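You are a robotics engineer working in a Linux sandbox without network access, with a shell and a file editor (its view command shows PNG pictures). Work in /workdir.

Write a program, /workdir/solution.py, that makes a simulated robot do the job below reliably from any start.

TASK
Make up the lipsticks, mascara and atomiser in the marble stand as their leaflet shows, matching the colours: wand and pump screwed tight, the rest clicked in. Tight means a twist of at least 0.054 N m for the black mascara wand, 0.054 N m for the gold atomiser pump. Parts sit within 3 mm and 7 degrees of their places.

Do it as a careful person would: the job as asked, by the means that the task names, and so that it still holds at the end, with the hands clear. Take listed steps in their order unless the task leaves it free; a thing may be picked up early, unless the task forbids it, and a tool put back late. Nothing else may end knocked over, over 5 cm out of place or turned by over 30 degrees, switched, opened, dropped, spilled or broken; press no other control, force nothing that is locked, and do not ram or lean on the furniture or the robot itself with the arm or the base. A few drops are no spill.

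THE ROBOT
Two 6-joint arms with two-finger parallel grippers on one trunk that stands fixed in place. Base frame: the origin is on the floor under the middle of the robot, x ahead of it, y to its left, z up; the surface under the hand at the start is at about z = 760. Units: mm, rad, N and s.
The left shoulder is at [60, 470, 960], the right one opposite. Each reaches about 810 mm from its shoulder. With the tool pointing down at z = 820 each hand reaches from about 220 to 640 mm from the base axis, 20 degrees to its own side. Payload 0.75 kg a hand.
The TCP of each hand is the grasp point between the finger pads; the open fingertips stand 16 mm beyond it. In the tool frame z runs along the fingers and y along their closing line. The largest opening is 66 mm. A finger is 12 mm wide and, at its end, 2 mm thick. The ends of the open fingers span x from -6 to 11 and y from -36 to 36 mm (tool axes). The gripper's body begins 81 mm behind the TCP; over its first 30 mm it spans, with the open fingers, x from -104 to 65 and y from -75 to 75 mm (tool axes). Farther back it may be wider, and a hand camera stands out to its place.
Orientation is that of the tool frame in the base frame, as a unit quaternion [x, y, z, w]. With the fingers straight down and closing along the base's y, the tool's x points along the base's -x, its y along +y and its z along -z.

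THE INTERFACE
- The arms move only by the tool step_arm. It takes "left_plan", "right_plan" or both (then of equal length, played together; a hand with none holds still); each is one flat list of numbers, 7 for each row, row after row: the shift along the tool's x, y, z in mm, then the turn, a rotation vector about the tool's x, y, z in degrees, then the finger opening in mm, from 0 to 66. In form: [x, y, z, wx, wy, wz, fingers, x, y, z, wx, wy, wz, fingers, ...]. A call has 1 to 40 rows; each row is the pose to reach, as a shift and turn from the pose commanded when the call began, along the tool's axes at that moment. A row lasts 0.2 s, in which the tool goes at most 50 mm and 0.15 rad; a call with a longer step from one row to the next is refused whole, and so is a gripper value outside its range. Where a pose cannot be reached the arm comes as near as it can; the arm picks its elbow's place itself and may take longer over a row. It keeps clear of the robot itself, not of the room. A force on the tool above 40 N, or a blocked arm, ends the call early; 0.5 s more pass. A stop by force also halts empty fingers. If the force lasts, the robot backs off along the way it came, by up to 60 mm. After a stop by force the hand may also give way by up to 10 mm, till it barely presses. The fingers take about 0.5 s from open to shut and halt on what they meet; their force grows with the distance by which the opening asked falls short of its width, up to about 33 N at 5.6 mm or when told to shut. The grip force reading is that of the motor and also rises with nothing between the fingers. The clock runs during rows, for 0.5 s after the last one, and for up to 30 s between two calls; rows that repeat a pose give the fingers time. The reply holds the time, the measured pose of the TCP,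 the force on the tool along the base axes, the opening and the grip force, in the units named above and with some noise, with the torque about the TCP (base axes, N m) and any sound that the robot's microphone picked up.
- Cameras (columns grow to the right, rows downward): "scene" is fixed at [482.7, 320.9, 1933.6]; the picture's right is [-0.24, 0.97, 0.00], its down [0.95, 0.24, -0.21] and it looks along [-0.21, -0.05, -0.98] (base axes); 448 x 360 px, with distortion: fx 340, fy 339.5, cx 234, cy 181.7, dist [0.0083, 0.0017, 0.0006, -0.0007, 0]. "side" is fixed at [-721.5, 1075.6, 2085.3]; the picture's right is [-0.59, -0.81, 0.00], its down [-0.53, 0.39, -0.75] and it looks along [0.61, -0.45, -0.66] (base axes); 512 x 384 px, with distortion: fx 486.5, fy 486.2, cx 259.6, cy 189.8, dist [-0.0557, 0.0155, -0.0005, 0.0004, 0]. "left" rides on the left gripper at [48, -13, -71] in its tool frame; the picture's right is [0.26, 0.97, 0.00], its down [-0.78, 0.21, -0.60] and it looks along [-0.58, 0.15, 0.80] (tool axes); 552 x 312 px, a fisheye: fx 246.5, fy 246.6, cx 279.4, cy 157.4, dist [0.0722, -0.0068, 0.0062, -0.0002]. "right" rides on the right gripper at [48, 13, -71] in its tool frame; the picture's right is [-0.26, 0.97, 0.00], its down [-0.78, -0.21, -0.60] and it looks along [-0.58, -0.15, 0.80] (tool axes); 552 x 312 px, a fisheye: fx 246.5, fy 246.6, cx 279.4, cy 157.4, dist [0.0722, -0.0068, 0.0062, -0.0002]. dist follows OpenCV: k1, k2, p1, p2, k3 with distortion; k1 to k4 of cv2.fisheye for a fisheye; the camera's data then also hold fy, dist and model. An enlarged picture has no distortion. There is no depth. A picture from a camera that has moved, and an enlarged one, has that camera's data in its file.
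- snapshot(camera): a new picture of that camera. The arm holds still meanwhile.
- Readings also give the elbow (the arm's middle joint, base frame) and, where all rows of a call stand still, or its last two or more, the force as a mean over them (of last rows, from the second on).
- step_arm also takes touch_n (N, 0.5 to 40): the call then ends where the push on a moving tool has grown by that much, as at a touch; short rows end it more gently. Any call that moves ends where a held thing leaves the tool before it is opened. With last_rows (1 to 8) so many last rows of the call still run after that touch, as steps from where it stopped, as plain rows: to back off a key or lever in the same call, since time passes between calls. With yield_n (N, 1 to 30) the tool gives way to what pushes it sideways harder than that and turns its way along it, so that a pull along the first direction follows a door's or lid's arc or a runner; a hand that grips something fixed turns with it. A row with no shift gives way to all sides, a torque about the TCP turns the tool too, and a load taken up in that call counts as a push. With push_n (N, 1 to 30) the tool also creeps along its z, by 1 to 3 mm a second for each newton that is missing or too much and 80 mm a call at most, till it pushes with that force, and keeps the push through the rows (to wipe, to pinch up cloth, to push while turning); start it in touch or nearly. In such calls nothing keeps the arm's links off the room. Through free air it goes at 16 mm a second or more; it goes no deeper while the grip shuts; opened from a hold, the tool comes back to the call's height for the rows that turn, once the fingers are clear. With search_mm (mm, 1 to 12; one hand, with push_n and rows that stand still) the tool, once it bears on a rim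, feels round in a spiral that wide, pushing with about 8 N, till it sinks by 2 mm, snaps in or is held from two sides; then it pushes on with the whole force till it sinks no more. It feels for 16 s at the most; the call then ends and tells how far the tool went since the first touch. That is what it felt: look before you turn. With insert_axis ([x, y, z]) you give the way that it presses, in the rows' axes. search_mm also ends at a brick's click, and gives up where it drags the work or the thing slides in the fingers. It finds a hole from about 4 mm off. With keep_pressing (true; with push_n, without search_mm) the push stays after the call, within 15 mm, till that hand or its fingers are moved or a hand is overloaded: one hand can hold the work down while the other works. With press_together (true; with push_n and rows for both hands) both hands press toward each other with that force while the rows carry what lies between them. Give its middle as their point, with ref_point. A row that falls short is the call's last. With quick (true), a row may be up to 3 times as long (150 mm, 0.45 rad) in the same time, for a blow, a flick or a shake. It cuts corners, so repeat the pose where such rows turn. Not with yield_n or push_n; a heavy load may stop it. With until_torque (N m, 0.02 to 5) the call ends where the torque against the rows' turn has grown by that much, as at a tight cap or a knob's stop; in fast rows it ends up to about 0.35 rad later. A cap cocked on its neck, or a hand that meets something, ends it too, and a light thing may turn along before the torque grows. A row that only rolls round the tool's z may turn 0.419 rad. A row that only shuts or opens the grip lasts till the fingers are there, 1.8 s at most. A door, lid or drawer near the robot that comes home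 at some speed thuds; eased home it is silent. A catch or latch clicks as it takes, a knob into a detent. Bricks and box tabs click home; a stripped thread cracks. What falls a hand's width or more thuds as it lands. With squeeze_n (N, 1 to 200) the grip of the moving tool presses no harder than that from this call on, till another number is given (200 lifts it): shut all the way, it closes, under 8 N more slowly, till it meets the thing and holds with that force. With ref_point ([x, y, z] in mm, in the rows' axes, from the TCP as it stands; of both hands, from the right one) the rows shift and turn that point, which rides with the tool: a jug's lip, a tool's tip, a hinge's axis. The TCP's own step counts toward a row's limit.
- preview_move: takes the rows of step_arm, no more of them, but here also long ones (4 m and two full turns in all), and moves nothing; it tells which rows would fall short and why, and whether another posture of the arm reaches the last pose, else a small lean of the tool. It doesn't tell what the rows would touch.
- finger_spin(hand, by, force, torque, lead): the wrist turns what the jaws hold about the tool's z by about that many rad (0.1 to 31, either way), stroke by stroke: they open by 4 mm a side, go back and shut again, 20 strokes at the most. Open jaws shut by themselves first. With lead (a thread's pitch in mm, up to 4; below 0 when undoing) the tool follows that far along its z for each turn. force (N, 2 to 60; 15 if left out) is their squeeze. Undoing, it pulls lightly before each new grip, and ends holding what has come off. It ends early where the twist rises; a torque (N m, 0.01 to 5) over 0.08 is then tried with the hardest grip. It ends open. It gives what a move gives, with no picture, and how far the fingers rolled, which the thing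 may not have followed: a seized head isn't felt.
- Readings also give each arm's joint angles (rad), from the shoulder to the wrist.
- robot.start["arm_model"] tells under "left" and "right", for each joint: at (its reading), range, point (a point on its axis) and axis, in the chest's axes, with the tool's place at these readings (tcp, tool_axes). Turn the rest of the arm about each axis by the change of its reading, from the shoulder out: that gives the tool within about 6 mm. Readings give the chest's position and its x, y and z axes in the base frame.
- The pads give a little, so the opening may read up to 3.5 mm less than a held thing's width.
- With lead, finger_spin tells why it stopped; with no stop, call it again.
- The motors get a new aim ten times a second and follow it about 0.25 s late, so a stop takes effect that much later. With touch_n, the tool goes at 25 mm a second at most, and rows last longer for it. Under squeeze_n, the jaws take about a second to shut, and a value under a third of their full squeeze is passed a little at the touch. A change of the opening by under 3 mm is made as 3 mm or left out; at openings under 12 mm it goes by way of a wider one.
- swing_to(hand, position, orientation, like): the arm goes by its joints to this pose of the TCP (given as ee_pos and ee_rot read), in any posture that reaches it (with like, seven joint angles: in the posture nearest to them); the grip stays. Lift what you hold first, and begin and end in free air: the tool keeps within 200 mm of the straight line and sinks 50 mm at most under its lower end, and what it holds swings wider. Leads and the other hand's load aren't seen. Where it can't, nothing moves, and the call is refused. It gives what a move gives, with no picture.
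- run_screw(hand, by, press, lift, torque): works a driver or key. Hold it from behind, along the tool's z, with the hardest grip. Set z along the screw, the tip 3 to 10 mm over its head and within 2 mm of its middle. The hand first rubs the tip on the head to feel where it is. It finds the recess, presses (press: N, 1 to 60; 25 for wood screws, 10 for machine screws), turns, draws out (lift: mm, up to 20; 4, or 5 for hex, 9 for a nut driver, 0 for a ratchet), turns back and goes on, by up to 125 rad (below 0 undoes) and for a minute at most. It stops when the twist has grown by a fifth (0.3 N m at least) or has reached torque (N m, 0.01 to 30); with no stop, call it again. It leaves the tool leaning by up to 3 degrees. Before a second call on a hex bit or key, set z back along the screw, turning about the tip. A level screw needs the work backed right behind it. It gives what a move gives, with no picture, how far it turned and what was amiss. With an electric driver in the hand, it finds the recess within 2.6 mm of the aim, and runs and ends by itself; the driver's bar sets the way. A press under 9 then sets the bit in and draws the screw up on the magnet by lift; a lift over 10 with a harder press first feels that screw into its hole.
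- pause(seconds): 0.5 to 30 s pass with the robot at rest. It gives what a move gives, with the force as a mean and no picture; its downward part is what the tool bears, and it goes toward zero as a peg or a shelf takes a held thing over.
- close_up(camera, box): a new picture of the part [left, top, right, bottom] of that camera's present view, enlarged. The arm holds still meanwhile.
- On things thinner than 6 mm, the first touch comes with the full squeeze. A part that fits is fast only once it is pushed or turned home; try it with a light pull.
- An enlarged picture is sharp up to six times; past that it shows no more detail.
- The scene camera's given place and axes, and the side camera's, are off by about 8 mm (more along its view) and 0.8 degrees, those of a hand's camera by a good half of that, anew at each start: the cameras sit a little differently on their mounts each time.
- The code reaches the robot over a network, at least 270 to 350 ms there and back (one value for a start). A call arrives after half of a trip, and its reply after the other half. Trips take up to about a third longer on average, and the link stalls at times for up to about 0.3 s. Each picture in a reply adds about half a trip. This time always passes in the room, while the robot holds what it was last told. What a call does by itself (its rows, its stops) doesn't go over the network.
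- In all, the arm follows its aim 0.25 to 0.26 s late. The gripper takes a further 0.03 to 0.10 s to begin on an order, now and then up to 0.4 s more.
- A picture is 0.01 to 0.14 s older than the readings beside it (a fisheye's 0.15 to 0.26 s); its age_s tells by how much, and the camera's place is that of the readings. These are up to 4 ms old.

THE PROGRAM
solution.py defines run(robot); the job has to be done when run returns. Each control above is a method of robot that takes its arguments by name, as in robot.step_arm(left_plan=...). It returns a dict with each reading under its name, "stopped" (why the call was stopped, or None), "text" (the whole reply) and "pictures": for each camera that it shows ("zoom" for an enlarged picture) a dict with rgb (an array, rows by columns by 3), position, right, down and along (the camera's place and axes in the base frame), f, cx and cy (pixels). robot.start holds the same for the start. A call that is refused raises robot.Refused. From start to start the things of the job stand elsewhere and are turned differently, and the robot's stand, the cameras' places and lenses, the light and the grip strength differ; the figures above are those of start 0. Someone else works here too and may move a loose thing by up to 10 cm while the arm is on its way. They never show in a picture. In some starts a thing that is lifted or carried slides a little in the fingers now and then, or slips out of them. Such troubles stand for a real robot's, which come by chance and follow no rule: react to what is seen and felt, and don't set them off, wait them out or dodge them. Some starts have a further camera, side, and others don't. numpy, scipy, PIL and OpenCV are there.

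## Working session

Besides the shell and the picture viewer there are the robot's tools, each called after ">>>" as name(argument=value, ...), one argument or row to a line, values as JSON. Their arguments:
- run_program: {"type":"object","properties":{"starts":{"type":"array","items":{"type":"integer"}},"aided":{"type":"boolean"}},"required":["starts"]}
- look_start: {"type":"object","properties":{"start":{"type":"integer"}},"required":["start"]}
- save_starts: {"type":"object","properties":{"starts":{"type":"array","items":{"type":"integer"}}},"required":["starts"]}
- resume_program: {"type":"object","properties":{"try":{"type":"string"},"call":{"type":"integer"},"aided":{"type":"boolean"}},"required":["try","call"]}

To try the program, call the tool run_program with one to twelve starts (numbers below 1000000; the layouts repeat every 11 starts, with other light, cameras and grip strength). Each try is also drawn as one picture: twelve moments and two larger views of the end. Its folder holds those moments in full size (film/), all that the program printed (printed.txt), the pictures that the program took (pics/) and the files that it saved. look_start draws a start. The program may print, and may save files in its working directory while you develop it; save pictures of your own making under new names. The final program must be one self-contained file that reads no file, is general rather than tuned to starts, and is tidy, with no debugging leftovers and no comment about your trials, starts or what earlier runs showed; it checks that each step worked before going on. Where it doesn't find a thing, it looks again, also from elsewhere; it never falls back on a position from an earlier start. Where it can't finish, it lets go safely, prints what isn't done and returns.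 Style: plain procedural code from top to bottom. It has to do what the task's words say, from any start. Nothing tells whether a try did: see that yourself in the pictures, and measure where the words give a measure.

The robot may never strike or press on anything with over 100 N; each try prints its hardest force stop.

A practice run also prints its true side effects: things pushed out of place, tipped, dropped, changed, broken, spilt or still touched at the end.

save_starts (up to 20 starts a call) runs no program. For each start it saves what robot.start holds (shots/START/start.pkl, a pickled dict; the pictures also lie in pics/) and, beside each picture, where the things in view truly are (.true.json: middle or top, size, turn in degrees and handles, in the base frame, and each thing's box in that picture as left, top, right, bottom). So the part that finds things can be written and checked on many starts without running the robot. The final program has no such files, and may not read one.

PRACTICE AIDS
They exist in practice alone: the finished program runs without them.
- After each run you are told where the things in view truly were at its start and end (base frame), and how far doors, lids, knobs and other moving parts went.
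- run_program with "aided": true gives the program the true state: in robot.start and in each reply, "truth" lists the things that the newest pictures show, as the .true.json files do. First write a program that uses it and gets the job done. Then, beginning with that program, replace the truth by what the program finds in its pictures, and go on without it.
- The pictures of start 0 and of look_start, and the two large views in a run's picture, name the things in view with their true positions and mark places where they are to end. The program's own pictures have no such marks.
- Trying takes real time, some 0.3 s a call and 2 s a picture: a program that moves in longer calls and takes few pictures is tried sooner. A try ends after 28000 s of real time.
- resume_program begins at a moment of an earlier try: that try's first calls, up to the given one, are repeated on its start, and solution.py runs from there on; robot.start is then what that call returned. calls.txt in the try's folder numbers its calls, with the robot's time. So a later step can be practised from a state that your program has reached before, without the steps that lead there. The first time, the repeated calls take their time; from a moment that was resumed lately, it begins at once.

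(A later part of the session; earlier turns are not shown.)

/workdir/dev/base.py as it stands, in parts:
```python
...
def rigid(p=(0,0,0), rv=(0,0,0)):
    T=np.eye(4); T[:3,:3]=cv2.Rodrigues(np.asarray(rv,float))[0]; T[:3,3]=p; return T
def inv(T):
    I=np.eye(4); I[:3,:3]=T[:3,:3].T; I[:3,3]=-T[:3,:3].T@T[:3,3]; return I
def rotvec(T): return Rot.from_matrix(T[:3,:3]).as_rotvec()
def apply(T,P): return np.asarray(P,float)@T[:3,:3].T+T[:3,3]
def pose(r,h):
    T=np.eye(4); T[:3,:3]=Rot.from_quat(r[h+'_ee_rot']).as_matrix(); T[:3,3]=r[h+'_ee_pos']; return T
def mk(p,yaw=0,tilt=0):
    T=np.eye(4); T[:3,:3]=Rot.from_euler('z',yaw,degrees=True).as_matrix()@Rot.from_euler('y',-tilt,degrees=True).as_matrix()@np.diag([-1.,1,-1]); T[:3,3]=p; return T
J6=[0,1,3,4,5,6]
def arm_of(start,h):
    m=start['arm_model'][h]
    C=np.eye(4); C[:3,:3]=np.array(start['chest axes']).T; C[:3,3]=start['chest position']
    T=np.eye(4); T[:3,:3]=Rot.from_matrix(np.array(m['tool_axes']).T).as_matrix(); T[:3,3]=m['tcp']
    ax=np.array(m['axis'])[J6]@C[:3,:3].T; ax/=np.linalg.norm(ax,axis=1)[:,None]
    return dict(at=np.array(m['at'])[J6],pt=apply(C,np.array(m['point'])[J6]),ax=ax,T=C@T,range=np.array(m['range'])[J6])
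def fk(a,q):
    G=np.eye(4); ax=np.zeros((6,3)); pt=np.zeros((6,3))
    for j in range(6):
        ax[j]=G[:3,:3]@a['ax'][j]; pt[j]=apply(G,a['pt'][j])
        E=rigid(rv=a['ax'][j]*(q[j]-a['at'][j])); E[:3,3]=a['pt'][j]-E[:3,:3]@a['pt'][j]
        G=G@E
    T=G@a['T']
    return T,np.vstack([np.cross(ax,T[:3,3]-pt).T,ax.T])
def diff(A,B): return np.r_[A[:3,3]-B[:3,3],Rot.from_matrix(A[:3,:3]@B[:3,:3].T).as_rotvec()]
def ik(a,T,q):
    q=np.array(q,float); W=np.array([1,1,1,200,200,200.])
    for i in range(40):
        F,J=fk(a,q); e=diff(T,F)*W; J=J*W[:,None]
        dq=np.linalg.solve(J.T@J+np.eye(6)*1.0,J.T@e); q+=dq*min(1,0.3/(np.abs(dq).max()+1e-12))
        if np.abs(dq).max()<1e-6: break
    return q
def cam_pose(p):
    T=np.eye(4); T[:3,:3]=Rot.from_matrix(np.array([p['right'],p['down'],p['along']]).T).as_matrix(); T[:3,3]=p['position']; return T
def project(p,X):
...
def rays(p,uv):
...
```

>>> run_program(
  starts=[1,2],
)

```text
start 1: the program crashed; ended at 100 s after 75 calls; force stops 0; side effects: none; picture: runs/005_start1/film.png
truly, at the start (base frame, mm): marble stand middle [422.0, 166.0, 777.0], turned -68.0 degrees; red lipstick case middle [354.0, -137.0, 784.0], turned -82.0 degrees; purple lipstick case middle [452.0, -6.0, 784.0], turned -82.0 degrees; black mascara barrel middle [460.0, -63.0, 795.0], turned -82.0 degrees; teal atomiser flask middle [419.0, -186.0, 796.0], turned -82.0 degrees; red lipstick refill middle [403.0, -71.0, 795.0], turned -82.0 degrees; purple lipstick refill middle [345.0, -79.0, 795.0], turned -82.0 degrees; red lipstick cover middle [337.0, -22.0, 786.0], turned -82.0 degrees; purple lipstick cover middle [395.0, -14.0, 786.0], turned -82.0 degrees; white mascara neck middle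 [362.0, -194.0, 775.0], turned -82.0 degrees; black mascara wand middle [468.0, -120.0, 825.0], turned -82.0 degrees; gold atomiser pump middle [477.0, -178.0, 820.0], turned -82.0 degrees; teal atomiser cover middle [411.0, -129.0, 776.0], turned -82.0 degrees; refill block middle [409.0, -100.0, 794.0], turned -82.0 degrees
truly, at the end (base frame, mm): marble stand middle [422.0, 166.0, 777.0], turned -68.0 degrees; red lipstick case middle [354.0, -137.0, 784.0], turned -82.0 degrees; purple lipstick case middle [452.0, -6.0, 784.0], turned -82.0 degrees; black mascara barrel middle [460.0, -63.0, 795.0], turned -82.0 degrees; teal atomiser flask middle [419.0, -186.0, 796.0], turned -82.0 degrees; red lipstick refill middle [403.0, -71.0, 795.0], turned -82.0 degrees; purple lipstick refill middle [345.0, -79.0, 795.0], turned -82.0 degrees; red lipstick cover middle [337.0, -22.0, 786.0], turned -82.0 degrees; purple lipstick cover middle [395.0, -14.0, 786.0], turned -82.0 degrees; white mascara neck middle [362.0, -194.0, 775.0], turned -82.0 degrees; black mascara wand middle [468.0, -120.0, 825.0], turned -82.0 degrees; gold atomiser pump middle [477.0, -178.0, 820.0], turned -82.0 degrees; teal atomiser cover middle [411.0, -129.0, 776.0], turned -82.0 degrees; refill block middle [409.0, -100.0, 794.0], turned -82.0 degrees; eye pencil middle [719.0, 82.0, 835.0], turned -89.0 degrees; slim lipstick cap middle [736.0, 157.0, 828.0], turned 170.0 degrees
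every row is in reach
left hand would fall short: row 1 (row 1: the arm is stretched; short by 323.0 mm and 0.0 rad; no clear posture reaches the last pose from here)
clock: 2.2
left_ee_pos: [439.2, 171.3, 896.7]
left_ee_rot: [-0.003, 1.0, 0.005, -0.003]
left_ft_force: [1.5, -0.7, 2.1]
left_ft_torque: [0.04, 0.03, 0.05]
left_finger_gap: 66.0
left_gripper_force: 0.1
left_joint angles: [0.67, 0.518, 0.0, 1.374, -0.005, 1.262, 0.677]
left_elbow: [217.1, 345.9, 1191.1]
right_ee_pos: [390.4, -213.7, 1016.0]
right_ee_rot: [-0.002, 1.0, -0.005, -0.005]
right_ft_force: [0.5, 0.5, 1.0]
right_ft_torque: [-0.01, 0.04, 0.0]
right_finger_gap: 66.0
right_gripper_force: 0.1
right_joint angles: [0.66, 0.215, 0.0, 1.438, -0.002, 1.504, 0.656]
right_elbow: [157.0, -394.9, 1240.0]
chest position: [0.1, -0.1, 960.0]
chest axes: [[1.0, 0.0, 0.0], [0.0, 1.0, 0.0], [0.0, 0.0, 1.0]]
Traceback (most recent call last):
  File "solution.py", line 84, in run
    go(h,Ts,tag=f'dither{rep}')
    ~~^^^^^^^^^^^^^^^^^^^^^^^^^
  File "solution.py", line 68, in go
    r=robot.step_arm(**{h+'_plan':[float(x) for x in rows]}); cmd[h]=Ts[-1]; log.append((tag,r,(h,Ts[-1]))); return r
Refused: row 2 steps farther than a row can; nothing moved

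start 2: the program crashed; ended at 96 s after 75 calls; force stops 0; side effects: none; picture: runs/005_start2/film.png
truly, at the start (base frame, mm): marble stand middle [462.0, 220.0, 777.0], turned -71.0 degrees; red lipstick case middle [368.0, -98.0, 784.0], turned -101.0 degrees; purple lipstick case middle [504.0, -7.0, 784.0], turned -101.0 degrees; black mascara barrel middle [493.0, -64.0, 795.0], turned -101.0 degrees; teal atomiser flask middle [413.0, -166.0, 796.0], turned -101.0 degrees; red lipstick refill middle [436.0, -53.0, 795.0], turned -101.0 degrees; purple lipstick refill middle [379.0, -41.0, 795.0], turned -101.0 degrees; red lipstick cover middle [390.0, 16.0, 786.0], turned -101.0 degrees; purple lipstick cover middle [447.0, 4.0, 786.0], turned -101.0 degrees; white mascara neck middle [357.0, -155.0, 775.0], turned -101.0 degrees; black mascara wand middle [482.0, -121.0, 825.0], turned -101.0 degrees; gold atomiser pump middle [470.0, -178.0, 820.0], turned -101.0 degrees; teal atomiser cover middle [425.0, -110.0, 776.0], turned -101.0 degrees; refill block middle [432.0, -81.0, 794.0], turned -101.0 degrees; eye pencil middle [719.0, 82.0, 835.0], turned -89.0 degrees
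truly, at the end (base frame, mm): marble stand middle [462.0, 220.0, 777.0], turned -71.0 degrees; red lipstick case middle [368.0, -98.0, 784.0], turned -101.0 degrees; purple lipstick case middle [504.0, -7.0, 784.0], turned -101.0 degrees; black mascara barrel middle [493.0, -64.0, 795.0], turned -101.0 degrees; teal atomiser flask middle [413.0, -166.0, 796.0], turned -101.0 degrees; red lipstick refill middle [436.0, -53.0, 795.0], turned -101.0 degrees; purple lipstick refill middle [379.0, -41.0, 795.0], turned -101.0 degrees; red lipstick cover middle [390.0, 16.0, 786.0], turned -101.0 degrees; purple lipstick cover middle [447.0, 4.0, 786.0], turned -101.0 degrees; white mascara neck middle [357.0, -155.0, 775.0], turned -101.0 degrees; black mascara wand middle [482.0, -121.0, 825.0], turned -101.0 degrees; gold atomiser pump middle [470.0, -178.0, 820.0], turned -101.0 degrees; teal atomiser cover middle [425.0, -110.0, 776.0], turned -101.0 degrees; refill block middle [432.0, -81.0, 794.0], turned -101.0 degrees; eye pencil middle [719.0, 82.0, 835.0], turned -89.0 degrees; slim lipstick cap middle [736.0, 157.0, 828.0], turned 170.0 degrees
every row is in reach
left hand would fall short: row 1 (row 1: the arm is stretched; short by 334.0 mm and 0.0 rad; no clear posture reaches the last pose from here)
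clock: 2.0
left_ee_pos: [438.1, 170.6, 895.7]
left_ee_rot: [-0.003, 1.0, 0.003, -0.005]
left_ft_force: [0.5, -0.5, 2.2]
left_ft_torque: [0.02, 0.09, 0.07]
left_finger_gap: 66.1
left_gripper_force: 0.0
left_joint angles: [0.668, 0.52, 0.0, 1.375, 0.002, 1.262, 0.675]
left_elbow: [217.0, 344.9, 1191.1]
right_ee_pos: [335.6, -107.9, 979.0]
right_ee_rot: [-0.003, 1.0, -0.009, -0.007]
right_ft_force: [1.5, 1.7, 0.0]
right_ft_torque: [-0.09, 0.01, -0.02]
right_finger_gap: 66.1
right_gripper_force: 0.1
right_joint angles: [0.92, 0.363, 0.0, 1.344, 0.002, 1.457, 0.913]
right_elbow: [158.0, -341.0, 1219.0]
chest position: [0.0, -0.2, 959.9]
chest axes: [[1.0, 0.0, 0.0], [0.0, 1.0, 0.0], [0.0, 0.0, 1.0]]
Traceback (most recent call last):
  File "solution.py", line 84, in run
    go(h,Ts,tag=f'dither{rep}')
    ~~^^^^^^^^^^^^^^^^^^^^^^^^^
  File "solution.py", line 68, in go
    r=robot.step_arm(**{h+'_plan':[float(x) for x in rows]}); cmd[h]=Ts[-1]; log.append((tag,r,(h,Ts[-1]))); return r
Refused: row 1 steps farther than a row can; nothing moved
```

```bash
cd /workdir/dev && cat > e1.py <<'EOF'
def run(robot):
    log=[('start',robot.start,None)]
    try: run2(robot,log)
    finally: pickle.dump(log,open('log.pkl','wb'))
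def run2(robot,log):
    S=robot.start
    A={h:arm_of(S,h) for h in ('left','right')}
    cmd={}
    def swing(h,T):
        r=robot.swing_to(hand=h,position=T[:3,3].tolist(),orientation=Rot.from_matrix(T[:3,:3]).as_quat().tolist()); cmd[h]=T; log.append(('swing',r,(h,T))); return r
    def go(h,Ts,g=66,tag='go'):
        rows=[]
        for T in Ts:
            D=inv(cmd[h])@T; rows+=list(D[:3,3])+list(np.degrees(rotvec(D)))+[g]
        r=robot.step_arm(**{h+'_plan':[float(x) for x in rows]}); cmd[h]=Ts[-1]; log.append((tag,r,(h,Ts[-1]))); return r
    def line(h,T,g=66):
        D=inv(cmd[h])@T; n=int(max(1,np.ceil(np.linalg.norm(D[:3,3])/30),np.ceil(np.linalg.norm(rotvec(D))/0.12)))
        go(h,[cmd[h]@rigid(D[:3,3]*i/n,rotvec(D)*i/n) for i in list(range(1,n+1))+[n]],g)
    def snap(h): log.append(('snap',robot.snapshot(camera=h),(h,cmd.get(h))))
    def zoom(h,b): log.append(('zoom',robot.close_up(camera=h,box=b),(h,cmd.get(h))))
    h='left'
    r=swing(h,mk([440,170,900]))
    q0=ik(A[h],cmd[h],A[h]['at'])
    for j in range(6):
        for d in [0.01,0.02,0.04,0.06,0.05,0.04,0.03,0.02,0,-0.03,0]:
            q=q0.copy(); q[j]+=d; go(h,[fk(A[h],q)[0]],tag=f'j{j}')
    for k in range(3):
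        log.append(('pause',robot.pause(seconds=5),(h,cmd[h])))
    for rep in (1,2):
      for k in range(3):
        q=q0+np.random.uniform(-0.03,0.03,6); go(h,[fk(A[h],q)[0]],tag='away')
        n=16//rep
        Ts=[fk(A[h],q0+(-1)**i*(1-i/n)*np.array([.015,.015,-.02,.03,.03,.03]))[0] for i in range(n+1) for _ in range(rep)]
        go(h,Ts,tag=f'dither{rep}')
    tr={x['name']:x for x in S['truth']}
    st=np.array(tr['marble stand']['centre']); bl=np.array(tr['refill block']['centre'])
    rng=np.random.default_rng(1)
    for k in range(16):
        line(h,mk([st[0]-20+rng.uniform(-25,25),st[1]+rng.uniform(-80,80),rng.uniform(835,920)],rng.uniform(-50,50),rng.uniform(-12,5)),g=[66,40,20,0][k%4]); snap(h)
    line(h,mk([330,250,950]))
    h='right'
    swing(h,mk([370,-110,950]))
    for k in range(16):
        line(h,mk([bl[0]-40+rng.uniform(-30,30),bl[1]-30+rng.uniform(-60,50),rng.uniform(900,960)],rng.uniform(-30,70),rng.uniform(-10,20)),g=[66,40,20,0][k%4]); snap(h)
EOF
cat base.py e1.py > ../solution.py
```

```text
(no output)
```

>>> run_program(
  starts=[1,2,3],
  aided=true,
)

```text
start 1: the program ran to its end; ended at 219 s after 148 calls; force stops 0; side effects: none; picture: runs/006_start1/film.png
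truly, at the start (base frame, mm): marble stand middle [422.0, 166.0, 777.0], turned -68.0 degrees; red lipstick case middle [354.0, -137.0, 784.0], turned -82.0 degrees; purple lipstick case middle [452.0, -6.0, 784.0], turned -82.0 degrees; black mascara barrel middle [460.0, -63.0, 795.0], turned -82.0 degrees; teal atomiser flask middle [419.0, -186.0, 796.0], turned -82.0 degrees; red lipstick refill middle [403.0, -71.0, 795.0], turned -82.0 degrees; purple lipstick refill middle [345.0, -79.0, 795.0], turned -82.0 degrees; red lipstick cover middle [337.0, -22.0, 786.0], turned -82.0 degrees; purple lipstick cover middle [395.0, -14.0, 786.0], turned -82.0 degrees; white mascara neck middle [362.0, -194.0, 775.0], turned -82.0 degrees; black mascara wand middle [468.0, -120.0, 825.0], turned -82.0 degrees; gold atomiser pump middle [477.0, -178.0, 820.0], turned -82.0 degrees; teal atomiser cover middle [411.0, -129.0, 776.0], turned -82.0 degrees; refill block middle [409.0, -100.0, 794.0], turned -82.0 degrees
truly, at the end (base frame, mm): marble stand middle [422.0, 166.0, 777.0], turned -68.0 degrees; red lipstick case middle [354.0, -137.0, 784.0], turned -82.0 degrees; purple lipstick case middle [452.0, -6.0, 784.0], turned -82.0 degrees; black mascara barrel middle [460.0, -63.0, 795.0], turned -82.0 degrees; teal atomiser flask middle [419.0, -186.0, 796.0], turned -82.0 degrees; red lipstick refill middle [403.0, -71.0, 795.0], turned -82.0 degrees; purple lipstick refill middle [345.0, -79.0, 795.0], turned -82.0 degrees; red lipstick cover middle [337.0, -22.0, 786.0], turned -82.0 degrees; purple lipstick cover middle [395.0, -14.0, 786.0], turned -82.0 degrees; white mascara neck middle [362.0, -194.0, 775.0], turned -82.0 degrees; black mascara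 wand middle [468.0, -120.0, 825.0], turned -82.0 degrees; gold atomiser pump middle [477.0, -178.0, 820.0], turned -82.0 degrees; teal atomiser cover middle [411.0, -129.0, 776.0], turned -82.0 degrees; refill block middle [409.0, -100.0, 794.0], turned -82.0 degrees; make-up set leaflet middle [515.0, 574.0, 893.0], turned -91.0 degrees; eye pencil middle [719.0, 82.0, 835.0], turned -89.0 degrees

start 2: the program ran to its end; ended at 209 s after 148 calls; force stops 0; side effects: none; picture: runs/006_start2/film.png
truly, at the start (base frame, mm): marble stand middle [462.0, 220.0, 777.0], turned -71.0 degrees; red lipstick case middle [368.0, -98.0, 784.0], turned -101.0 degrees; purple lipstick case middle [504.0, -7.0, 784.0], turned -101.0 degrees; black mascara barrel middle [493.0, -64.0, 795.0], turned -101.0 degrees; teal atomiser flask middle [413.0, -166.0, 796.0], turned -101.0 degrees; red lipstick refill middle [436.0, -53.0, 795.0], turned -101.0 degrees; purple lipstick refill middle [379.0, -41.0, 795.0], turned -101.0 degrees; red lipstick cover middle [390.0, 16.0, 786.0], turned -101.0 degrees; purple lipstick cover middle [447.0, 4.0, 786.0], turned -101.0 degrees; white mascara neck middle [357.0, -155.0, 775.0], turned -101.0 degrees; black mascara wand middle [482.0, -121.0, 825.0], turned -101.0 degrees; gold atomiser pump middle [470.0, -178.0, 820.0], turned -101.0 degrees; teal atomiser cover middle [425.0, -110.0, 776.0], turned -101.0 degrees; refill block middle [432.0, -81.0, 794.0], turned -101.0 degrees; eye pencil middle [719.0, 82.0, 835.0], turned -89.0 degrees
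truly, at the end (base frame, mm): marble stand middle [462.0, 220.0, 777.0], turned -71.0 degrees; red lipstick case middle [368.0, -98.0, 784.0], turned -101.0 degrees; purple lipstick case middle [504.0, -7.0, 784.0], turned -101.0 degrees; black mascara barrel middle [493.0, -64.0, 795.0], turned -101.0 degrees; teal atomiser flask middle [413.0, -166.0, 796.0], turned -101.0 degrees; red lipstick refill middle [436.0, -53.0, 795.0], turned -101.0 degrees; purple lipstick refill middle [379.0, -41.0, 795.0], turned -101.0 degrees; red lipstick cover middle [390.0, 16.0, 786.0], turned -101.0 degrees; purple lipstick cover middle [447.0, 4.0, 786.0], turned -101.0 degrees; white mascara neck middle [357.0, -155.0, 775.0], turned -101.0 degrees; black mascara wand middle [482.0, -121.0, 825.0], turned -101.0 degrees; gold atomiser pump middle [470.0, -178.0, 820.0], turned -101.0 degrees; teal atomiser cover middle [425.0, -110.0, 776.0], turned -101.0 degrees; refill block middle [432.0, -81.0, 794.0], turned -101.0 degrees; eye pencil middle [719.0, 82.0, 835.0], turned -89.0 degrees; lip crayon middle [744.0, 83.0, 827.0], turned -91.0 degrees

start 3: the program ran to its end; ended at 214 s after 148 calls; force stops 0; side effects: none; picture: runs/006_start3/film.png
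truly, at the start (base frame, mm): marble stand middle [465.0, 187.0, 777.0], turned -93.0 degrees; red lipstick case middle [366.0, -104.0, 784.0], turned -104.0 degrees; purple lipstick case middle [507.0, -20.0, 784.0], turned -104.0 degrees; black mascara barrel middle [492.0, -77.0, 795.0], turned -104.0 degrees; teal atomiser flask middle [408.0, -175.0, 796.0], turned -104.0 degrees; red lipstick refill middle [436.0, -62.0, 795.0], turned -104.0 degrees; purple lipstick refill middle [380.0, -48.0, 795.0], turned -104.0 degrees; red lipstick cover middle [394.0, 8.0, 786.0], turned -104.0 degrees; purple lipstick cover middle [451.0, -6.0, 786.0], turned -104.0 degrees; white mascara neck middle [351.0, -160.0, 775.0], turned -104.0 degrees; black mascara wand middle [478.0, -133.0, 825.0], turned -104.0 degrees; gold atomiser pump middle [464.0, -189.0, 820.0], turned -104.0 degrees; teal atomiser cover middle [422.0, -119.0, 776.0], turned -104.0 degrees; refill block middle [431.0, -91.0, 794.0], turned -104.0 degrees; eye pencil middle [719.0, 82.0, 835.0], turned -89.0 degrees; slim lipstick cap middle [736.0, 157.0, 828.0], turned 170.0 degrees
truly, at the end (base frame, mm): marble stand middle [465.0, 187.0, 777.0], turned -93.0 degrees; red lipstick case middle [366.0, -104.0, 784.0], turned -104.0 degrees; purple lipstick case middle [507.0, -20.0, 784.0], turned -104.0 degrees; black mascara barrel middle [492.0, -77.0, 795.0], turned -104.0 degrees; teal atomiser flask middle [408.0, -175.0, 796.0], turned -104.0 degrees; red lipstick refill middle [436.0, -62.0, 795.0], turned -104.0 degrees; purple lipstick refill middle [380.0, -48.0, 795.0], turned -104.0 degrees; red lipstick cover middle [394.0, 8.0, 786.0], turned -104.0 degrees; purple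 lipstick cover middle [451.0, -6.0, 786.0], turned -104.0 degrees; white mascara neck middle [351.0, -160.0, 775.0], turned -104.0 degrees; black mascara wand middle [478.0, -133.0, 825.0], turned -104.0 degrees; gold atomiser pump middle [464.0, -189.0, 820.0], turned -104.0 degrees; teal atomiser cover middle [422.0, -119.0, 776.0], turned -104.0 degrees; refill block middle [431.0, -91.0, 794.0], turned -104.0 degrees; eye pencil middle [719.0, 82.0, 835.0], turned -89.0 degrees; make-up set leaflet middle [502.0, 612.0, 893.0], turned -82.0 degrees
```

```bash
ls /workdir/runs
```

```text
002_start1
003_start5
004_start1
005_start1
005_start2
006_start1
006_start2
006_start3
```

```bash
cd /workdir/dev && cat > a1.py <<'EOF'
from base import *
for run in sys.argv[1:]:
    log=pickle.load(open(f'../runs/{run}/log.pkl','rb'))
    S=log[0][1]; A=arm_of(S,'left'); last=None
    for tag,r,c in log[1:]:
        if tag=='go': break
        qc=ik(A,c[1],A['at']); M=pose(r,'left'); qm=ik(A,M,qc); qr=np.array(r['left_joint angles'])[J6]
        T,J=fk(A,qm); tau=J.T@np.r_[np.array(r['left_ft_force'])/1000,r['left_ft_torque']]
        if tag=='swing': q0=qc
        if tag[0]=='j' and run!=sys.argv[1]: continue
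        print(f'{tag:8s}',np.round((qc-q0)*1000).astype(int),'err mrad',np.round((qr-qc)*1000).astype(int),'tau',np.round(tau,2),'xyz',np.round(diff(M,c[1])[:3],1), np.abs(qr-qm).max().round(4))
EOF
python3 a1.py 006_start1 006_start2 006_start3
```

```text
swing    [0 0 0 0 0 0] err mrad [ 0  4  3 -5  0  7] tau [-0.22 -1.08 -1.07 -0.07 -0.31  0.05] xyz [-0.7  1.4 -3.2] 0.0015
j0       [10  0  0  0  0  0] err mrad [-4  9  5 -3  3  5] tau [-0.35 -0.81 -1.01 -0.21 -0.37 -0.05] xyz [-0.3  4.2 -6. ] 0.0017
j0       [20  0  0  0  0  0] err mrad [-4  9 10 -2 -4  5] tau [-0.02 -1.22 -1.55 -0.09 -0.56 -0.02] xyz [-0.7  3.4 -7.3] 0.0016
j0       [40  0  0  0  0  0] err mrad [-5  9 10  0 -4  3] tau [-0.35 -0.44 -0.05 -0.16  0.12  0.04] xyz [-0.8  4.1 -7.2] 0.0023
j0       [60  0  0  0  0  0] err mrad [-5  9 10  2 -2  3] tau [-0.    0.11  1.58 -0.08  1.13  0.03] xyz [-1.3  4.1 -7.5] 0.0018
j0       [50  0  0  0  0  0] err mrad [ 5 11 10  2  3  3] tau [-0.15  0.07  1.8  -0.08  1.32  0.08] xyz [-5.   0.8 -7.8] 0.001
j0       [40  0  0  0  0  0] err mrad [ 8 11 10  0 -4  3] tau [-0.02 -0.9  -0.67  0.09 -0.07  0.08] xyz [-4.7 -0.6 -7.9] 0.0014
j0       [30  0  0  0  0  0] err mrad [ 2 13  8  2  3 -2] tau [0.37 0.39 1.09 0.15 0.6  0.1 ] xyz [-4.   1.5 -8.1] 0.0017
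j0       [20  0  0  0  0  0] err mrad [ 5 13  8  0  0 -2] tau [-0.3  -0.26  0.27 -0.21  0.26 -0.05] xyz [-4.2  0.5 -8. ] 0.0023
j0       [0 0 0 0 0 0] err mrad [ 6 13  8 -2  1 -2] tau [ 0.28 -0.65 -0.48  0.12 -0.03 -0.05] xyz [-4.   0.5 -8.1] 0.0013
j0       [-30   0   0   0   0   0] err mrad [ 3 14  7  2  8 -2] tau [0.02 0.56 2.09 0.08 1.4  0.06] xyz [-4.3  1.7 -8.1] 0.0012
j0       [0 0 0 0 0 0] err mrad [-3 13  7 -2  1 -2] tau [-0.11 -0.22  0.63 -0.09  0.64 -0.05] xyz [-1.7  3.6 -8.2] 0.0014
j1       [ 0 10  0  0  0  0] err mrad [-1  8  7  0 -2 -2] tau [-0.11 -0.06  0.67 -0.06  0.54 -0.01] xyz [-0.9  2.3 -5.8] 0.0017
j1       [ 0 20  0  0  0  0] err mrad [-1 10  7  2  0 -2] tau [-0.16 -0.61  0.65 -0.1   0.75  0.  ] xyz [-1.6  2.2 -6.4] 0.0023
j1       [ 0 40  0  0  0  0] err mrad [-1  6  7  2  0 -2] tau [-0.49 -1.28 -0.79 -0.2   0.    0.  ] xyz [-1.4  2.3 -4.1] 0.0027
j1       [ 0 60  0  0  0  0] err mrad [-1  8  7  0  3 -2] tau [-0.13 -0.17  0.86  0.02  0.71  0.01] xyz [-2.2  2.9 -5.9] 0.0013
j1       [ 0 50  0  0  0  0] err mrad [-1 20  7 -2  0 -2] tau [-0.18 -0.44 -1.18 -0.07 -0.75 -0.03] xyz [ -2.4   3.5 -11.1] 0.0015
j1       [ 0 40  0  0  0  0] err mrad [-1 30  7 -2  0 -2] tau [-0.14  0.01 -1.75 -0.05 -1.34 -0.05] xyz [ -3.1   4.  -15.9] 0.0017
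j1       [ 0 30  0  0  0  0] err mrad [-1 35  7 -2  0 -2] tau [-0.18  0.87 -1.05 -0.07 -1.27 -0.03] xyz [ -3.2   4.4 -18.6] 0.0016
j1       [ 0 20  0  0  0  0] err mrad [-1 36  7  0  0 -2] tau [ 0.4   0.47 -1.42  0.15 -1.29  0.01] xyz [ -3.2   3.9 -18.9] 0.0016
j1       [0 0 0 0 0 0] err mrad [-1 35  8  2  0 -2] tau [ 0.5   0.57 -1.28  0.2  -1.22  0.06] xyz [ -3.3   3.3 -18.5] 0.0015
j1       [  0 -30   0   0   0   0] err mrad [-3 30 10  0 -6 -2] tau [ 0.36 -0.41 -2.86  0.17 -1.96 -0.01] xyz [ -2.   3. -17.] 0.0013
j1       [0 0 0 0 0 0] err mrad [-1  4 10  0 -6 -2] tau [ 0.11 -1.22 -0.76 -0.04  0.   -0.03] xyz [-1.3  2.3 -4.9] 0.002
j2       [ 0  0 10  0  0  0] err mrad [-1  7  5  0 -2 -2] tau [ 0.16 -1.27 -0.96  0.05 -0.17 -0.04] xyz [-0.6  2.  -4.6] 0.002
j2       [ 0  0 20  0  0  0] err mrad [-1  7  2  0 -2 -2] tau [-0.06 -1.03 -0.91 -0.01 -0.26 -0.01] xyz [-0.1  1.5 -4. ] 0.0014
j2       [ 0  0 40  0  0  0] err mrad [-1  7  1  0 -4 -2] tau [-0.29 -0.93 -0.99 -0.08 -0.33 -0.05] xyz [ 0.3  1.4 -3.8] 0.0022
j2       [ 0  0 60  0  0  0] err mrad [ -1   7  15  -2 -11  -2] tau [-0.45 -0.37 -0.81 -0.16 -0.44 -0.02] xyz [-1.3  2.8 -6.8] 0.0024
j2       [ 0  0 50  0  0  0] err mrad [-1 13 16  0  3 -2] tau [-0.19  0.5   2.55 -0.15  1.65 -0.01] xyz [-4.9  4.8 -9.6] 0.0029
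j2       [ 0  0 40  0  0  0] err mrad [-1 13 15  0  3  0] tau [-0.31  0.26  1.45 -0.14  1.03 -0.06] xyz [-4.2  5.  -9.7] 0.0025
j2       [ 0  0 30  0  0  0] err mrad [-1 13 20  0  0  0] tau [-0.32  0.76  2.49 -0.1   1.58 -0.01] xyz [ -4.9   5.5 -11.6] 0.0014
j2       [ 0  0 20  0  0  0] err mrad [-1 13 18  0  0  0] tau [-0.44  0.8   2.33 -0.19  1.47 -0.02] xyz [ -4.3   4.8 -11.2] 0.0022
j2       [0 0 0 0 0 0] err mrad [-1 14 17  0  3  0] tau [-0.09  0.83  1.61 -0.08  0.89 -0.02] xyz [ -4.6   4.9 -11. ] 0.0021
j2       [  0   0 -30   0   0   0] err mrad [-1 14 23  2  3  0] tau [0.24 1.04 1.91 0.06 1.07 0.03] xyz [ -6.3   5.4 -13.6] 0.0024
j2       [0 0 0 0 0 0] err mrad [-1 14  5  2  1  0] tau [-0.02 -1.03 -1.72 -0.02 -0.79  0.04] xyz [-1.8  2.  -7.9] 0.0011
j3       [ 0  0  0 10  0  0] err mrad [-1 14 10 -8 -2  0] tau [ 0.29 -0.81 -1.74  0.08 -0.93 -0.04] xyz [-0.9  3.8 -9.2] 0.0019
j3       [ 0  0  0 20  0  0] err mrad [-1 14 10 -4 -4  0] tau [-0.28 -0.52 -0.47 -0.12 -0.16 -0.  ] xyz [-1.6  3.3 -9.4] 0.0018
j3       [ 0  0  0 40  0  0] err mrad [-1 14 10 -2  1  0] tau [ 0.11  0.46  1.12 -0.1   0.62 -0.08] xyz [-2.6  3.2 -9.1] 0.0015
j3       [ 0  0  0 60  0  0] err mrad [-1 14  8 -4  1  0] tau [ 0.01  0.5   1.72 -0.1   1.08  0.  ] xyz [-2.1  3.9 -9.3] 0.003
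j3       [ 0  0  0 50  0  0] err mrad [-1 14  8  6  0  0] tau [ 0.06 -0.6   0.31  0.12  0.55  0.03] xyz [-3.   2.  -9.2] 0.0018
j3       [ 0  0  0 40  0  0] err mrad [-1 14  8  4  5  0] tau [-0.02  0.25  1.83  0.06  1.26  0.07] xyz [-3.4  2.8 -9. ] 0.002
j3       [ 0  0  0 30  0  0] err mrad [-1 14  8  3  1  0] tau [0.03 0.09 0.57 0.09 0.47 0.05] xyz [-2.7  2.4 -9.1] 0.0024
j3       [ 0  0  0 20  0  0] err mrad [-1 14  7 -1  3  0] tau [-0.54  0.49  1.81 -0.11  1.13  0.08] xyz [-2.7  3.  -9. ] 0.0019
j3       [0 0 0 0 0 0] err mrad [-1 14  7  7  7 -2] tau [ 0.31  0.14  1.19  0.15  0.93 -0.03] xyz [-4.   2.4 -8.9] 0.0017
j3       [  0   0   0 -30   0   0] err mrad [-1 14  7  4  3 -2] tau [-0.09 -0.66  0.02  0.    0.39 -0.  ] xyz [-3.4  2.3 -9.1] 0.0029
j3       [0 0 0 0 0 0] err mrad [-1 16  5 -5  8  0] tau [-0.25  0.34  2.53 -0.17  1.77 -0.04] xyz [-2.3  4.  -9. ] 0.0016
j4       [ 0  0  0  0 10  0] err mrad [-1 16  3 -3  5  0] tau [ 0.31  0.49  1.97  0.06  1.26 -0.01] xyz [-1.8  3.  -9. ] 0.0029
j4       [ 0  0  0  0 20  0] err mrad [-1 16  3 -2 -1  0] tau [-0.15 -0.5   0.14 -0.16  0.3  -0.05] xyz [-1.3  2.1 -8.8] 0.0017
j4       [ 0  0  0  0 40  0] err mrad [-1 16  3 -2  0  0] tau [-0.32  0.32  1.41 -0.17  0.9  -0.05] xyz [-1.4  2.1 -8.7] 0.0021
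j4       [ 0  0  0  0 60  0] err mrad [-1 16  3 -2  1  0] tau [-0.2   0.5   1.44 -0.05  0.85  0.01] xyz [-1.4  2.1 -8.8] 0.0023
j4       [ 0  0  0  0 50  0] err mrad [-1 18  3  2  2  0] tau [ 0.3  -0.44 -0.19  0.08  0.11 -0.07] xyz [-2.3  2.  -8.8] 0.0024
j4       [ 0  0  0  0 40  0] err mrad [-1 18  5 -2  0  0] tau [-0.32 -1.   -1.46 -0.13 -0.6  -0.05] xyz [-1.2  2.4 -9.2] 0.0012
j4       [ 0  0  0  0 30  0] err mrad [-1 18  3  2  8  0] tau [ 0.27  0.18  1.41  0.12  1.03 -0.01] xyz [-3.1  2.7 -9.1] 0.0012
j4       [ 0  0  0  0 20  0] err mrad [-1 18  3  0  8  0] tau [ 0.13  0.24  0.62  0.09  0.42 -0.02] xyz [-2.5  2.7 -9.2] 0.0025
j4       [0 0 0 0 0 0] err mrad [-1 18  3  0  7  0] tau [ 0.04 -0.2   0.28 -0.04  0.33 -0.02] xyz [-2.7  2.9 -9.2] 0.0032
j4       [  0   0   0   0 -30   0] err mrad [-1 18  3  0  7  0] tau [ 0.28 -0.12 -0.06  0.03  0.06 -0.  ] xyz [-2.9  2.6 -9.5] 0.0029
j4       [0 0 0 0 0 0] err mrad [-1 18  3  0 -2  0] tau [-0.25 -0.1  -0.26 -0.11 -0.19 -0.02] xyz [-1.3  1.4 -9.4] 0.0015
j5       [ 0  0  0  0  0 10] err mrad [-1 18  3  2  3 -9] tau [-0.06 -0.24 -0.45 -0.17 -0.29 -0.12] xyz [-2.2  1.9 -9.2] 0.001
j5       [ 0  0  0  0  0 20] err mrad [-1 18  3  0  1 -5] tau [ 0.05 -0.63 -0.83  0.07 -0.3  -0.04] xyz [-1.8  1.9 -9.2] 0.0022
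j5       [ 0  0  0  0  0 40] err mrad [-1 18  3 -2  8 -5] tau [-0.35  0.18  0.91 -0.19  0.63 -0.07] xyz [-2.6  3.1 -9.5] 0.0032
j5       [ 0  0  0  0  0 60] err mrad [-1 18  5  0  0 -4] tau [-0.01 -0.56 -0.94 -0.02 -0.41 -0.09] xyz [-1.6  1.8 -9.3] 0.0011
j5       [ 0  0  0  0  0 50] err mrad [-1 18  3  2  8  2] tau [-0.09  0.63  2.06 -0.03  1.26  0.05] xyz [-3.3  2.8 -9.5] 0.0025
j5       [ 0  0  0  0  0 40] err mrad [-1 18  3  0  8 10] tau [0.05 0.96 2.46 0.17 1.51 0.12] xyz [-2.9  2.9 -9.4] 0.0027
j5       [ 0  0  0  0  0 30] err mrad [-1 18  3 -2  5 12] tau [0.21 0.44 0.86 0.15 0.5  0.1 ] xyz [-2.2  2.7 -9.5] 0.0018
j5       [ 0  0  0  0  0 20] err mrad [ 0 18  3  2  5  6] tau [0.13 0.13 1.31 0.04 0.91 0.07] xyz [-2.5  2.1 -9.3] 0.0014
j5       [0 0 0 0 0 0] err mrad [-1 18  3 -2  5  7] tau [-0.26 -0.29  0.38  0.    0.46  0.11] xyz [-2.2  2.4 -9.3] 0.0016
j5       [  0   0   0   0   0 -30] err mrad [ 0 18  1  2  5  0] tau [0.31 0.11 1.23 0.11 0.93 0.09] xyz [-2.5  1.8 -9.2] 0.0014
j5       [0 0 0 0 0 0] err mrad [-1 18  1 -3  5 -7] tau [-0.07 -0.34 -0.04 -0.04  0.13 -0.07] xyz [-1.7  2.5 -9.4] 0.0014
pause    [0 0 0 0 0 0] err mrad [-1 18  3  2  1 -7] tau [ 0.19 -0.13  0.   -0.05  0.09 -0.1 ] xyz [-1.7  1.9 -9.7] 0.0026
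pause    [0 0 0 0 0 0] err mrad [-1 20  3  2  1 -6] tau [-0.1  -0.16 -0.29 -0.14 -0.12 -0.09] xyz [-1.8  2.  -9.9] 0.0017
pause    [0 0 0 0 0 0] err mrad [-1 20  5  2  1 -6] tau [ 0.03 -0.1  -0.23 -0.08 -0.1  -0.06] xyz [ -1.9   2.1 -10.1] 0.0017
away     [ 11 -25 -27 -11   6  -3] err mrad [-9 38 13  1  4 -3] tau [-0.36  1.55  0.81 -0.15 -0.14 -0.11] xyz [ -3.    7.1 -22.4] 0.0018
dither1  [0 0 0 0 0 0] err mrad [-1 20  7 -2  5  0] tau [0.2  0.84 2.77 0.07 1.7  0.  ] xyz [ -2.5   3.8 -11.1] 0.0041
away     [ 14  -3 -21  14 -24   9] err mrad [-8 23  8  1  8 -8] tau [ 0.1   1.03  2.48 -0.12  1.52 -0.13] xyz [ -1.6   6.8 -13.6] 0.0015
dither1  [0 0 0 0 0 0] err mrad [ 2 21  3 -2  0  0] tau [ 0.19 -0.89 -1.47  0.1  -0.7   0.02] xyz [ -2.3   1.3 -11.2] 0.0007
away     [ -6 -25  19 -26 -14 -28] err mrad [ 5 37 -8  4 12  3] tau [ 0.3   0.02 -2.77  0.19 -2.12  0.06] xyz [ -3.3  -0.8 -15.3] 0.0014
dither1  [0 0 0 0 0 0] err mrad [ 0 18  5 -2  3  0] tau [-0.34  0.04  0.44 -0.2   0.38 -0.02] xyz [-2.4  2.3 -9.5] 0.0029
away     [14 26 26 12 20 18] err mrad [ -1  18 -16  -5   2   1] tau [-0.04 -1.73 -1.46 -0.14 -0.37 -0.11] xyz [ 3.2 -0.6 -4.1] 0.0031
dither2  [0 0 0 0 0 0] err mrad [ 0 25  0  0 -2  1] tau [ 0.11 -0.22 -1.6   0.11 -1.14  0.04] xyz [ -1.3   0.6 -12.1] 0.0007
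away     [ -5  23  17  27 -20 -17] err mrad [ 8 14 -7 -6  2 11] tau [ 0.28 -1.1  -0.72  0.14 -0.03  0.05] xyz [-1.  -2.  -4.9] 0.0019
dither2  [0 0 0 0 0 0] err mrad [-1 35 -4  0  0 -6] tau [ 0.14 -0.68 -2.89  0.13 -1.9   0.01] xyz [ -0.6   2.  -15.8] 0.0024
away     [ 27 -19  24  22  18  -2] err mrad [ -7  41 -14  -5   8  -5] tau [ 0.04 -0.24 -2.77 -0.06 -2.08 -0.05] xyz [  2.8   3.6 -16.1] 0.0011
dither2  [0 0 0 0 0 0] err mrad [-1 25  5 -3  7  0] tau [-0.03  0.95  1.63 -0.04  0.88 -0.03] xyz [ -3.1   4.  -13. ] 0.0031
swing    [0 0 0 0 0 0] err mrad [0 7 1 2 5 7] tau [-0.03 -1.02 -0.74  0.08 -0.05  0.07] xyz [-1.9  0.7 -4. ] 0.0031
pause    [0 0 0 0 0 0] err mrad [ 0 18  3  2  5 -6] tau [ 0.29  0.22  0.78  0.08  0.5  -0.06] xyz [-2.8  1.8 -9.8] 0.0018
pause    [0 0 0 0 0 0] err mrad [ 0 18  3  2  5 -6] tau [ 0.1  -0.08  0.51 -0.02  0.44 -0.08] xyz [-2.6  1.7 -9.7] 0.0014
pause    [0 0 0 0 0 0] err mrad [ 0 20  3  2  5 -6] tau [-0.04 -0.2   0.13 -0.02  0.21 -0.05] xyz [-2.4  1.7 -9.7] 0.0014
away     [ 5 -9 24  0 26  9] err mrad [-4 27  2  2 -6 -6] tau [ 0.18 -0.26 -2.18 -0.01 -1.6  -0.09] xyz [  0.    2.6 -13.4] 0.0006
dither1  [0 0 0 0 0 0] err mrad [ 2 20  7  0  1 -2] tau [-0.12  0.27  1.47 -0.01  0.98 -0.  ] xyz [ -3.2   2.  -11.1] 0.0019
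away     [-15 -27  13 -27  -3   3] err mrad [ 5 38 -3  5  3 -5] tau [-0.11  0.12 -2.22 -0.02 -1.77  0.01] xyz [ -3.4  -1.  -17. ] 0.0028
dither1  [0 0 0 0 0 0] err mrad [ 0 20  5  2  1  0] tau [ 0.44  0.07 -0.22  0.24 -0.13  0.04] xyz [ -2.5   1.4 -10.3] 0.0014
away     [ 29  -6 -18  25 -28  16] err mrad [-3 26  9 -5  7  1] tau [ 0.07  0.63  1.27 -0.09  0.75 -0.07] xyz [ -2.2   6.  -14.9] 0.0022
dither1  [0 0 0 0 0 0] err mrad [-1 20  5  0  0  0] tau [ 0.24 -0.5  -0.62  0.14 -0.2   0.01] xyz [ -2.1   2.3 -10.5] 0.0021
away     [ 16  26 -12   3 -30 -25] err mrad [-8 11 10  2  4  7] tau [0.11 0.42 1.79 0.03 1.24 0.07] xyz [-1.7  6.  -8.5] 0.0011
dither2  [0 0 0 0 0 0] err mrad [-1 25  7  3  1  1] tau [ 0.16  0.3  -0.44  0.14 -0.41  0.05] xyz [ -3.5   2.4 -14. ] 0.0017
away     [  0 -27 -12 -23  17  -2] err mrad [-1 34 15  4 -2  3] tau [-0.24  1.79  0.69 -0.01 -0.32  0.05] xyz [ -5.1   3.6 -21. ] 0.0029
dither2  [0 0 0 0 0 0] err mrad [ 0 23 10  0  0  1] tau [ 0.21  0.81  0.25  0.19 -0.14  0.05] xyz [ -3.5   2.2 -13.2] 0.0015
away     [-16  12  29  15   1  10] err mrad [ 9  9 -2 -6 -1  0] tau [ 0.48 -1.02 -0.83  0.13 -0.17 -0.05] xyz [-2.6 -1.5 -4.4] 0.003
dither2  [0 0 0 0 0 0] err mrad [ 0 23  7  3  3  1] tau [-0.01 -0.03 -0.35  0.06 -0.21  0.02] xyz [ -3.9   2.  -12.9] 0.0025
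swing    [0 0 0 0 0 0] err mrad [ 4  6 20 -1  4  7] tau [0.26 0.78 2.74 0.18 1.78 0.08] xyz [-6.8  3.2 -8.8] 0.0017
pause    [0 0 0 0 0 0] err mrad [-1 17  6 -1  4 -6] tau [-0.08  0.    0.94 -0.09  0.79 -0.08] xyz [-2.5  2.3 -9.5] 0.0009
pause    [0 0 0 0 0 0] err mrad [-1 17  4 -1  4 -6] tau [ 0.3   0.08  0.43  0.09  0.35 -0.03] xyz [-2.3  2.3 -9.2] 0.0006
pause    [0 0 0 0 0 0] err mrad [-1 17  4  1  4 -6] tau [ 0.09 -0.13  0.26 -0.05  0.28 -0.09] xyz [-2.2  2.2 -9.3] 0.0017
away     [-10  11   8  14  23  21] err mrad [ 5  9 -4 -4  4 -8] tau [ 0.01 -0.96 -0.35 -0.12  0.13 -0.1 ] xyz [-0.8 -1.4 -3. ] 0.0011
dither1  [0 0 0 0 0 0] err mrad [-1 20 11  1  0  1] tau [ 0.    1.16  1.54 -0.04  0.66 -0.02] xyz [ -3.9   3.5 -13.5] 0.0015
away     [ 19   4  28 -13  28 -14] err mrad [-6 16 -5  4  0  5] tau [ 0.06 -1.4  -1.84  0.14 -0.77  0.06] xyz [ 1.5  1.3 -6.4] 0.0018
dither1  [0 0 0 0 0 0] err mrad [-1 22  1 -1  2  3] tau [-0.04 -0.56 -1.71  0.05 -1.02 -0.02] xyz [ -1.    1.7 -10.8] 0.0028
away     [ -3   4   7  -4 -29  12] err mrad [  2  18   9   3   1 -10] tau [ 0.45 -0.85 -2.34  0.12 -1.37 -0.07] xyz [ -3.9   0.8 -11.1] 0.0039
dither1  [0 0 0 0 0 0] err mrad [-1 22  8 -3  4 -2] tau [ 0.16  0.86  1.26  0.03  0.52 -0.03] xyz [ -3.2   3.7 -12.7] 0.0014
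away     [10 24  8 19 -5 26] err mrad [ -7  10   1  -4   1 -11] tau [-0.36 -0.74  0.01 -0.23  0.31 -0.07] xyz [ 1.5  3.2 -4.6] 0.002
dither2  [0 0 0 0 0 0] err mrad [-1 17 22 -4 -8  1] tau [-0.19  0.29  0.8  -0.06  0.46  0.04] xyz [ -4.1   4.9 -14.6] 0.0015
away     [-19  14   7  16  14  16] err mrad [  2   5  15  -2  -4 -10] tau [ 0.16  0.13  1.01 -0.04  0.69 -0.08] xyz [-3.6  1.6 -5.9] 0.0017
dither2  [0 0 0 0 0 0] err mrad [ 2 19  4  2 -3  0] tau [ 0.47 -0.65 -1.18  0.25 -0.58  0.02] xyz [ -2.6   0.2 -10.9] 0.0019
away     [ 22 -12 -27   4  -6 -19] err mrad [-2 31 18 -2  1  8] tau [0.03 2.18 1.79 0.05 0.44 0.05] xyz [ -4.4   5.7 -20.3] 0.0023
dither2  [0 0 0 0 0 0] err mrad [-1 19 11 -4  2  3] tau [-0.09  1.11  1.95 -0.11  0.94 -0.04] xyz [ -3.1   4.6 -12.4] 0.0009
```

```bash
cd /workdir/dev && cat > vis.py <<'EOF'
from base import *
def ring(c,r,z,step=1.5):
    n=max(12,int(2*np.pi*r/step)); a=np.arange(n)*2*np.pi/n
    o=np.stack([np.cos(a),np.sin(a),0*a],1)
    return np.hstack([np.array([c[0],c[1],z])+r*o,np.stack([-o[:,1],o[:,0],0*a],1)])
def seg(a,b,step=1.5):
    a=np.array(a,float);b=np.array(b,float);L=np.linalg.norm(b-a);n=max(2,int(L/step))
    return np.hstack([a+(b-a)*((np.arange(n)+.5)/n)[:,None],np.tile((b-a)/L,(n,1))])
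def rect(c,hx,hy,z,r=1.0,step=1.5,n=None):
    x,y=c
    return np.vstack([seg((x-hx+r,y-hy,z),(x+hx-r,y-hy,z),step),seg((x+hx,y-hy+r,z),(x+hx,y+hy-r,z),step),seg((x+hx-r,y+hy,z),(x-hx+r,y+hy,z),step),seg((x-hx,y+hy-r,z),(x-hx,y-hy+r,z),step)])
def prep(p):
    if 'img' not in p:
        p['img']=cv2.GaussianBlur(p['rgb'].astype(np.float32),(0,0),0.7)
    return p['img']
def profiles(p,uv,nrm,reach,ds=0.5):
    s=np.arange(-reach-1,reach+1.01,ds); tan=nrm[:,::-1]*[1,-1]
    acc=0
    for k in (-1,0,1):
        xy=((uv+k*tan)[:,None]+s[None,:,None]*nrm[:,None]).astype(np.float32)
        acc=acc+cv2.remap(prep(p),xy[...,0],xy[...,1],cv2.INTER_CUBIC,borderMode=cv2.BORDER_REPLICATE)
    acc=acc/3
    return s[1:-1],(acc[:,2:]-acc[:,:-2])/(2*ds),acc[:,1:-1]
def normals(p,X,D):
    uv=project(p,X); t=project(p,X+0.2*D)-uv; t/=np.linalg.norm(t,axis=1)[:,None]+1e-12
    return uv,t[:,::-1]*[1,-1]
def find_edges(p,uv,nrm,reach):
    s,g,c=profiles(p,uv,nrm,reach); m=np.linalg.norm(g,axis=2)
    pk=(m[:,1:-1]>=m[:,:-2])&(m[:,1:-1]>m[:,2:])
    sc=m[:,1:-1]*pk*np.exp(-0.5*(s[1:-1]/reach*1.2)**2)
    i=sc.argmax(1)+1; k=np.arange(len(uv)); a,b,c=m[k,i-1],m[k,i],m[k,i+1]
    off=s[i]+0.5*0.5*(a-c)/np.minimum(a-2*b+c,-1e-6)
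    return off,np.where(sc.max(1)>0,b,0)
def inside(p,uv,m=3):
    H,W=p['rgb'].shape[:2]; return (uv[:,0]>m)&(uv[:,1]>m)&(uv[:,0]<W-1-m)&(uv[:,1]<H-1-m)
def fit(p,C,edges,reaches=(6,4,3,2,1.5,1.5),prior=None):
    """C: camera<-object"""
    for reach in reaches:
        E=edges(C) if callable(edges) else edges
        X=apply(C,E[:,:3]); D=E[:,3:6]@C[:3,:3].T
        uv,n=normals(p,X,D); ok=inside(p,uv)&(X[:,2]>0); X,uv,n,E=X[ok],uv[ok],n[ok],E[ok]
        off,st=find_edges(p,uv,n,reach)
        G=np.stack([((project(p,X+0.01*e)-uv)*n).sum(1)/0.01 for e in np.eye(3)],1)
        J=np.hstack([G,np.cross(X,G)]); w0=np.clip(st/8,0,1)**2; d=np.zeros(6)
        for it in range(6):
            r=off-J@d; w=w0/(1+(r/(0.25*reach))**2)**(1 if it<2 else 2)
            d=np.linalg.solve((J*w[:,None]).T@J+np.diag([.01]*3+[10]*3),(J*w[:,None]).T@off)
        C=rigid(d[:3],d[3:])@C
    r=off-J@d
    return C,dict(uv=uv+n*(J@d)[:,None],r=r,st=st,n=n,w=w,E=E,hit=uv+n*off[:,None],H=(J*w[:,None]).T@J)
def shift_search(p,C,E,R=40):
    X=apply(C,E[:,:3]); uv,n=normals(p,X,E[:,3:6]@C[:3,:3].T); ok=inside(p,uv,-R); uv,n,X=uv[ok],n[ok],X[ok]
    im=cv2.GaussianBlur(p['rgb'].astype(np.float32),(0,0),1.5)
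    gx=cv2.Sobel(im,-1,1,0)/8; gy=cv2.Sobel(im,-1,0,1)/8
    xx,yy,xy=(gx*gx).sum(2),(gy*gy).sum(2),(gx*gy).sum(2); m=xx+yy+30
    c2=np.pad((xx-yy)/m,2*R+2); s2=np.pad(2*xy/m,2*R+2)
    S=np.zeros((2*R+1,2*R+1))
    for (u,v),(a,b) in zip(np.round(uv).astype(int)+R+2,n):
        S+=(a*a-b*b)*c2[v:v+2*R+1,u:u+2*R+1]+2*a*b*s2[v:v+2*R+1,u:u+2*R+1]
    v,u=np.unravel_index(S.argmax(),S.shape); c=uv.mean(0)
    a=rays(p,c); b=rays(p,c+[u-R,v-R])
    return rigid(rv=np.cross(a,b))@C,S.max()/len(uv)
def draw(p,info,k=2):
    im=cv2.resize(p['rgb'][:,:,::-1],None,fx=k,fy=k,interpolation=cv2.INTER_CUBIC)
    for uv,r,s in zip(info['uv'],info['r'],info['st']):
        cv2.circle(im,tuple(np.round(((uv+.5)*k-.5)*16).astype(int).tolist()),12,(0,255,0) if abs(r)<0.6 and s>3 else (0,0,255),-1,cv2.LINE_AA,4)
    return im
def tile(ims,c,path='/tmp/m.png'):
    H=max(i.shape[0] for i in ims);W=max(i.shape[1] for i in ims)
    ims=[np.pad(i,((0,H-i.shape[0]),(0,W-i.shape[1]),(0,0))) for i in ims]; ims+=[ims[0]*0]*(-len(ims)%c)
    cv2.imwrite(path,np.vstack([np.hstack(ims[r:r+c]) for r in range(0,len(ims),c)]))
def truth_pose(r,name):
    t=[x for x in r['truth'] if x['name']==name][0]; return rigid(t['centre'][:2]+[760],[0,0,np.radians(t['yaw'])])
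EOF
cat > a2.py <<'EOF'
from vis import *
log=pickle.load(open('../runs/006_start2/log.pkl','rb'))
W=truth_pose(log[0][1],'marble stand')
ims=[]
E=np.vstack([rect((0,0),120,32,34,8,4)]+[rect((u,0),h,h,34) for u,h in ((-87,12.5),(-29,12.5),(29,10.5),(87,14.5))]+[ring((u,-22),4,34) for u in (-87,-29,29,87)])
for tag,r,c in [l for l in log if l[0]=='snap' and l[2][0]=='left'][:6]:
    p=r['pictures']['left']; C=inv(cam_pose(p))@W
    C,s=shift_search(p,C,E); C,info=fit(p,C,E,(8,6,6,4,4,3,3,2)); ims.append(draw(p,info,1.5)); print(s)
tile(ims,2)
EOF
python3 a2.py
```

```text
0.48613679021691003
0.32932392515177045
0.42446403010720996
0.41441633961762514
0.5101541680366628
0.3435619833091567
```

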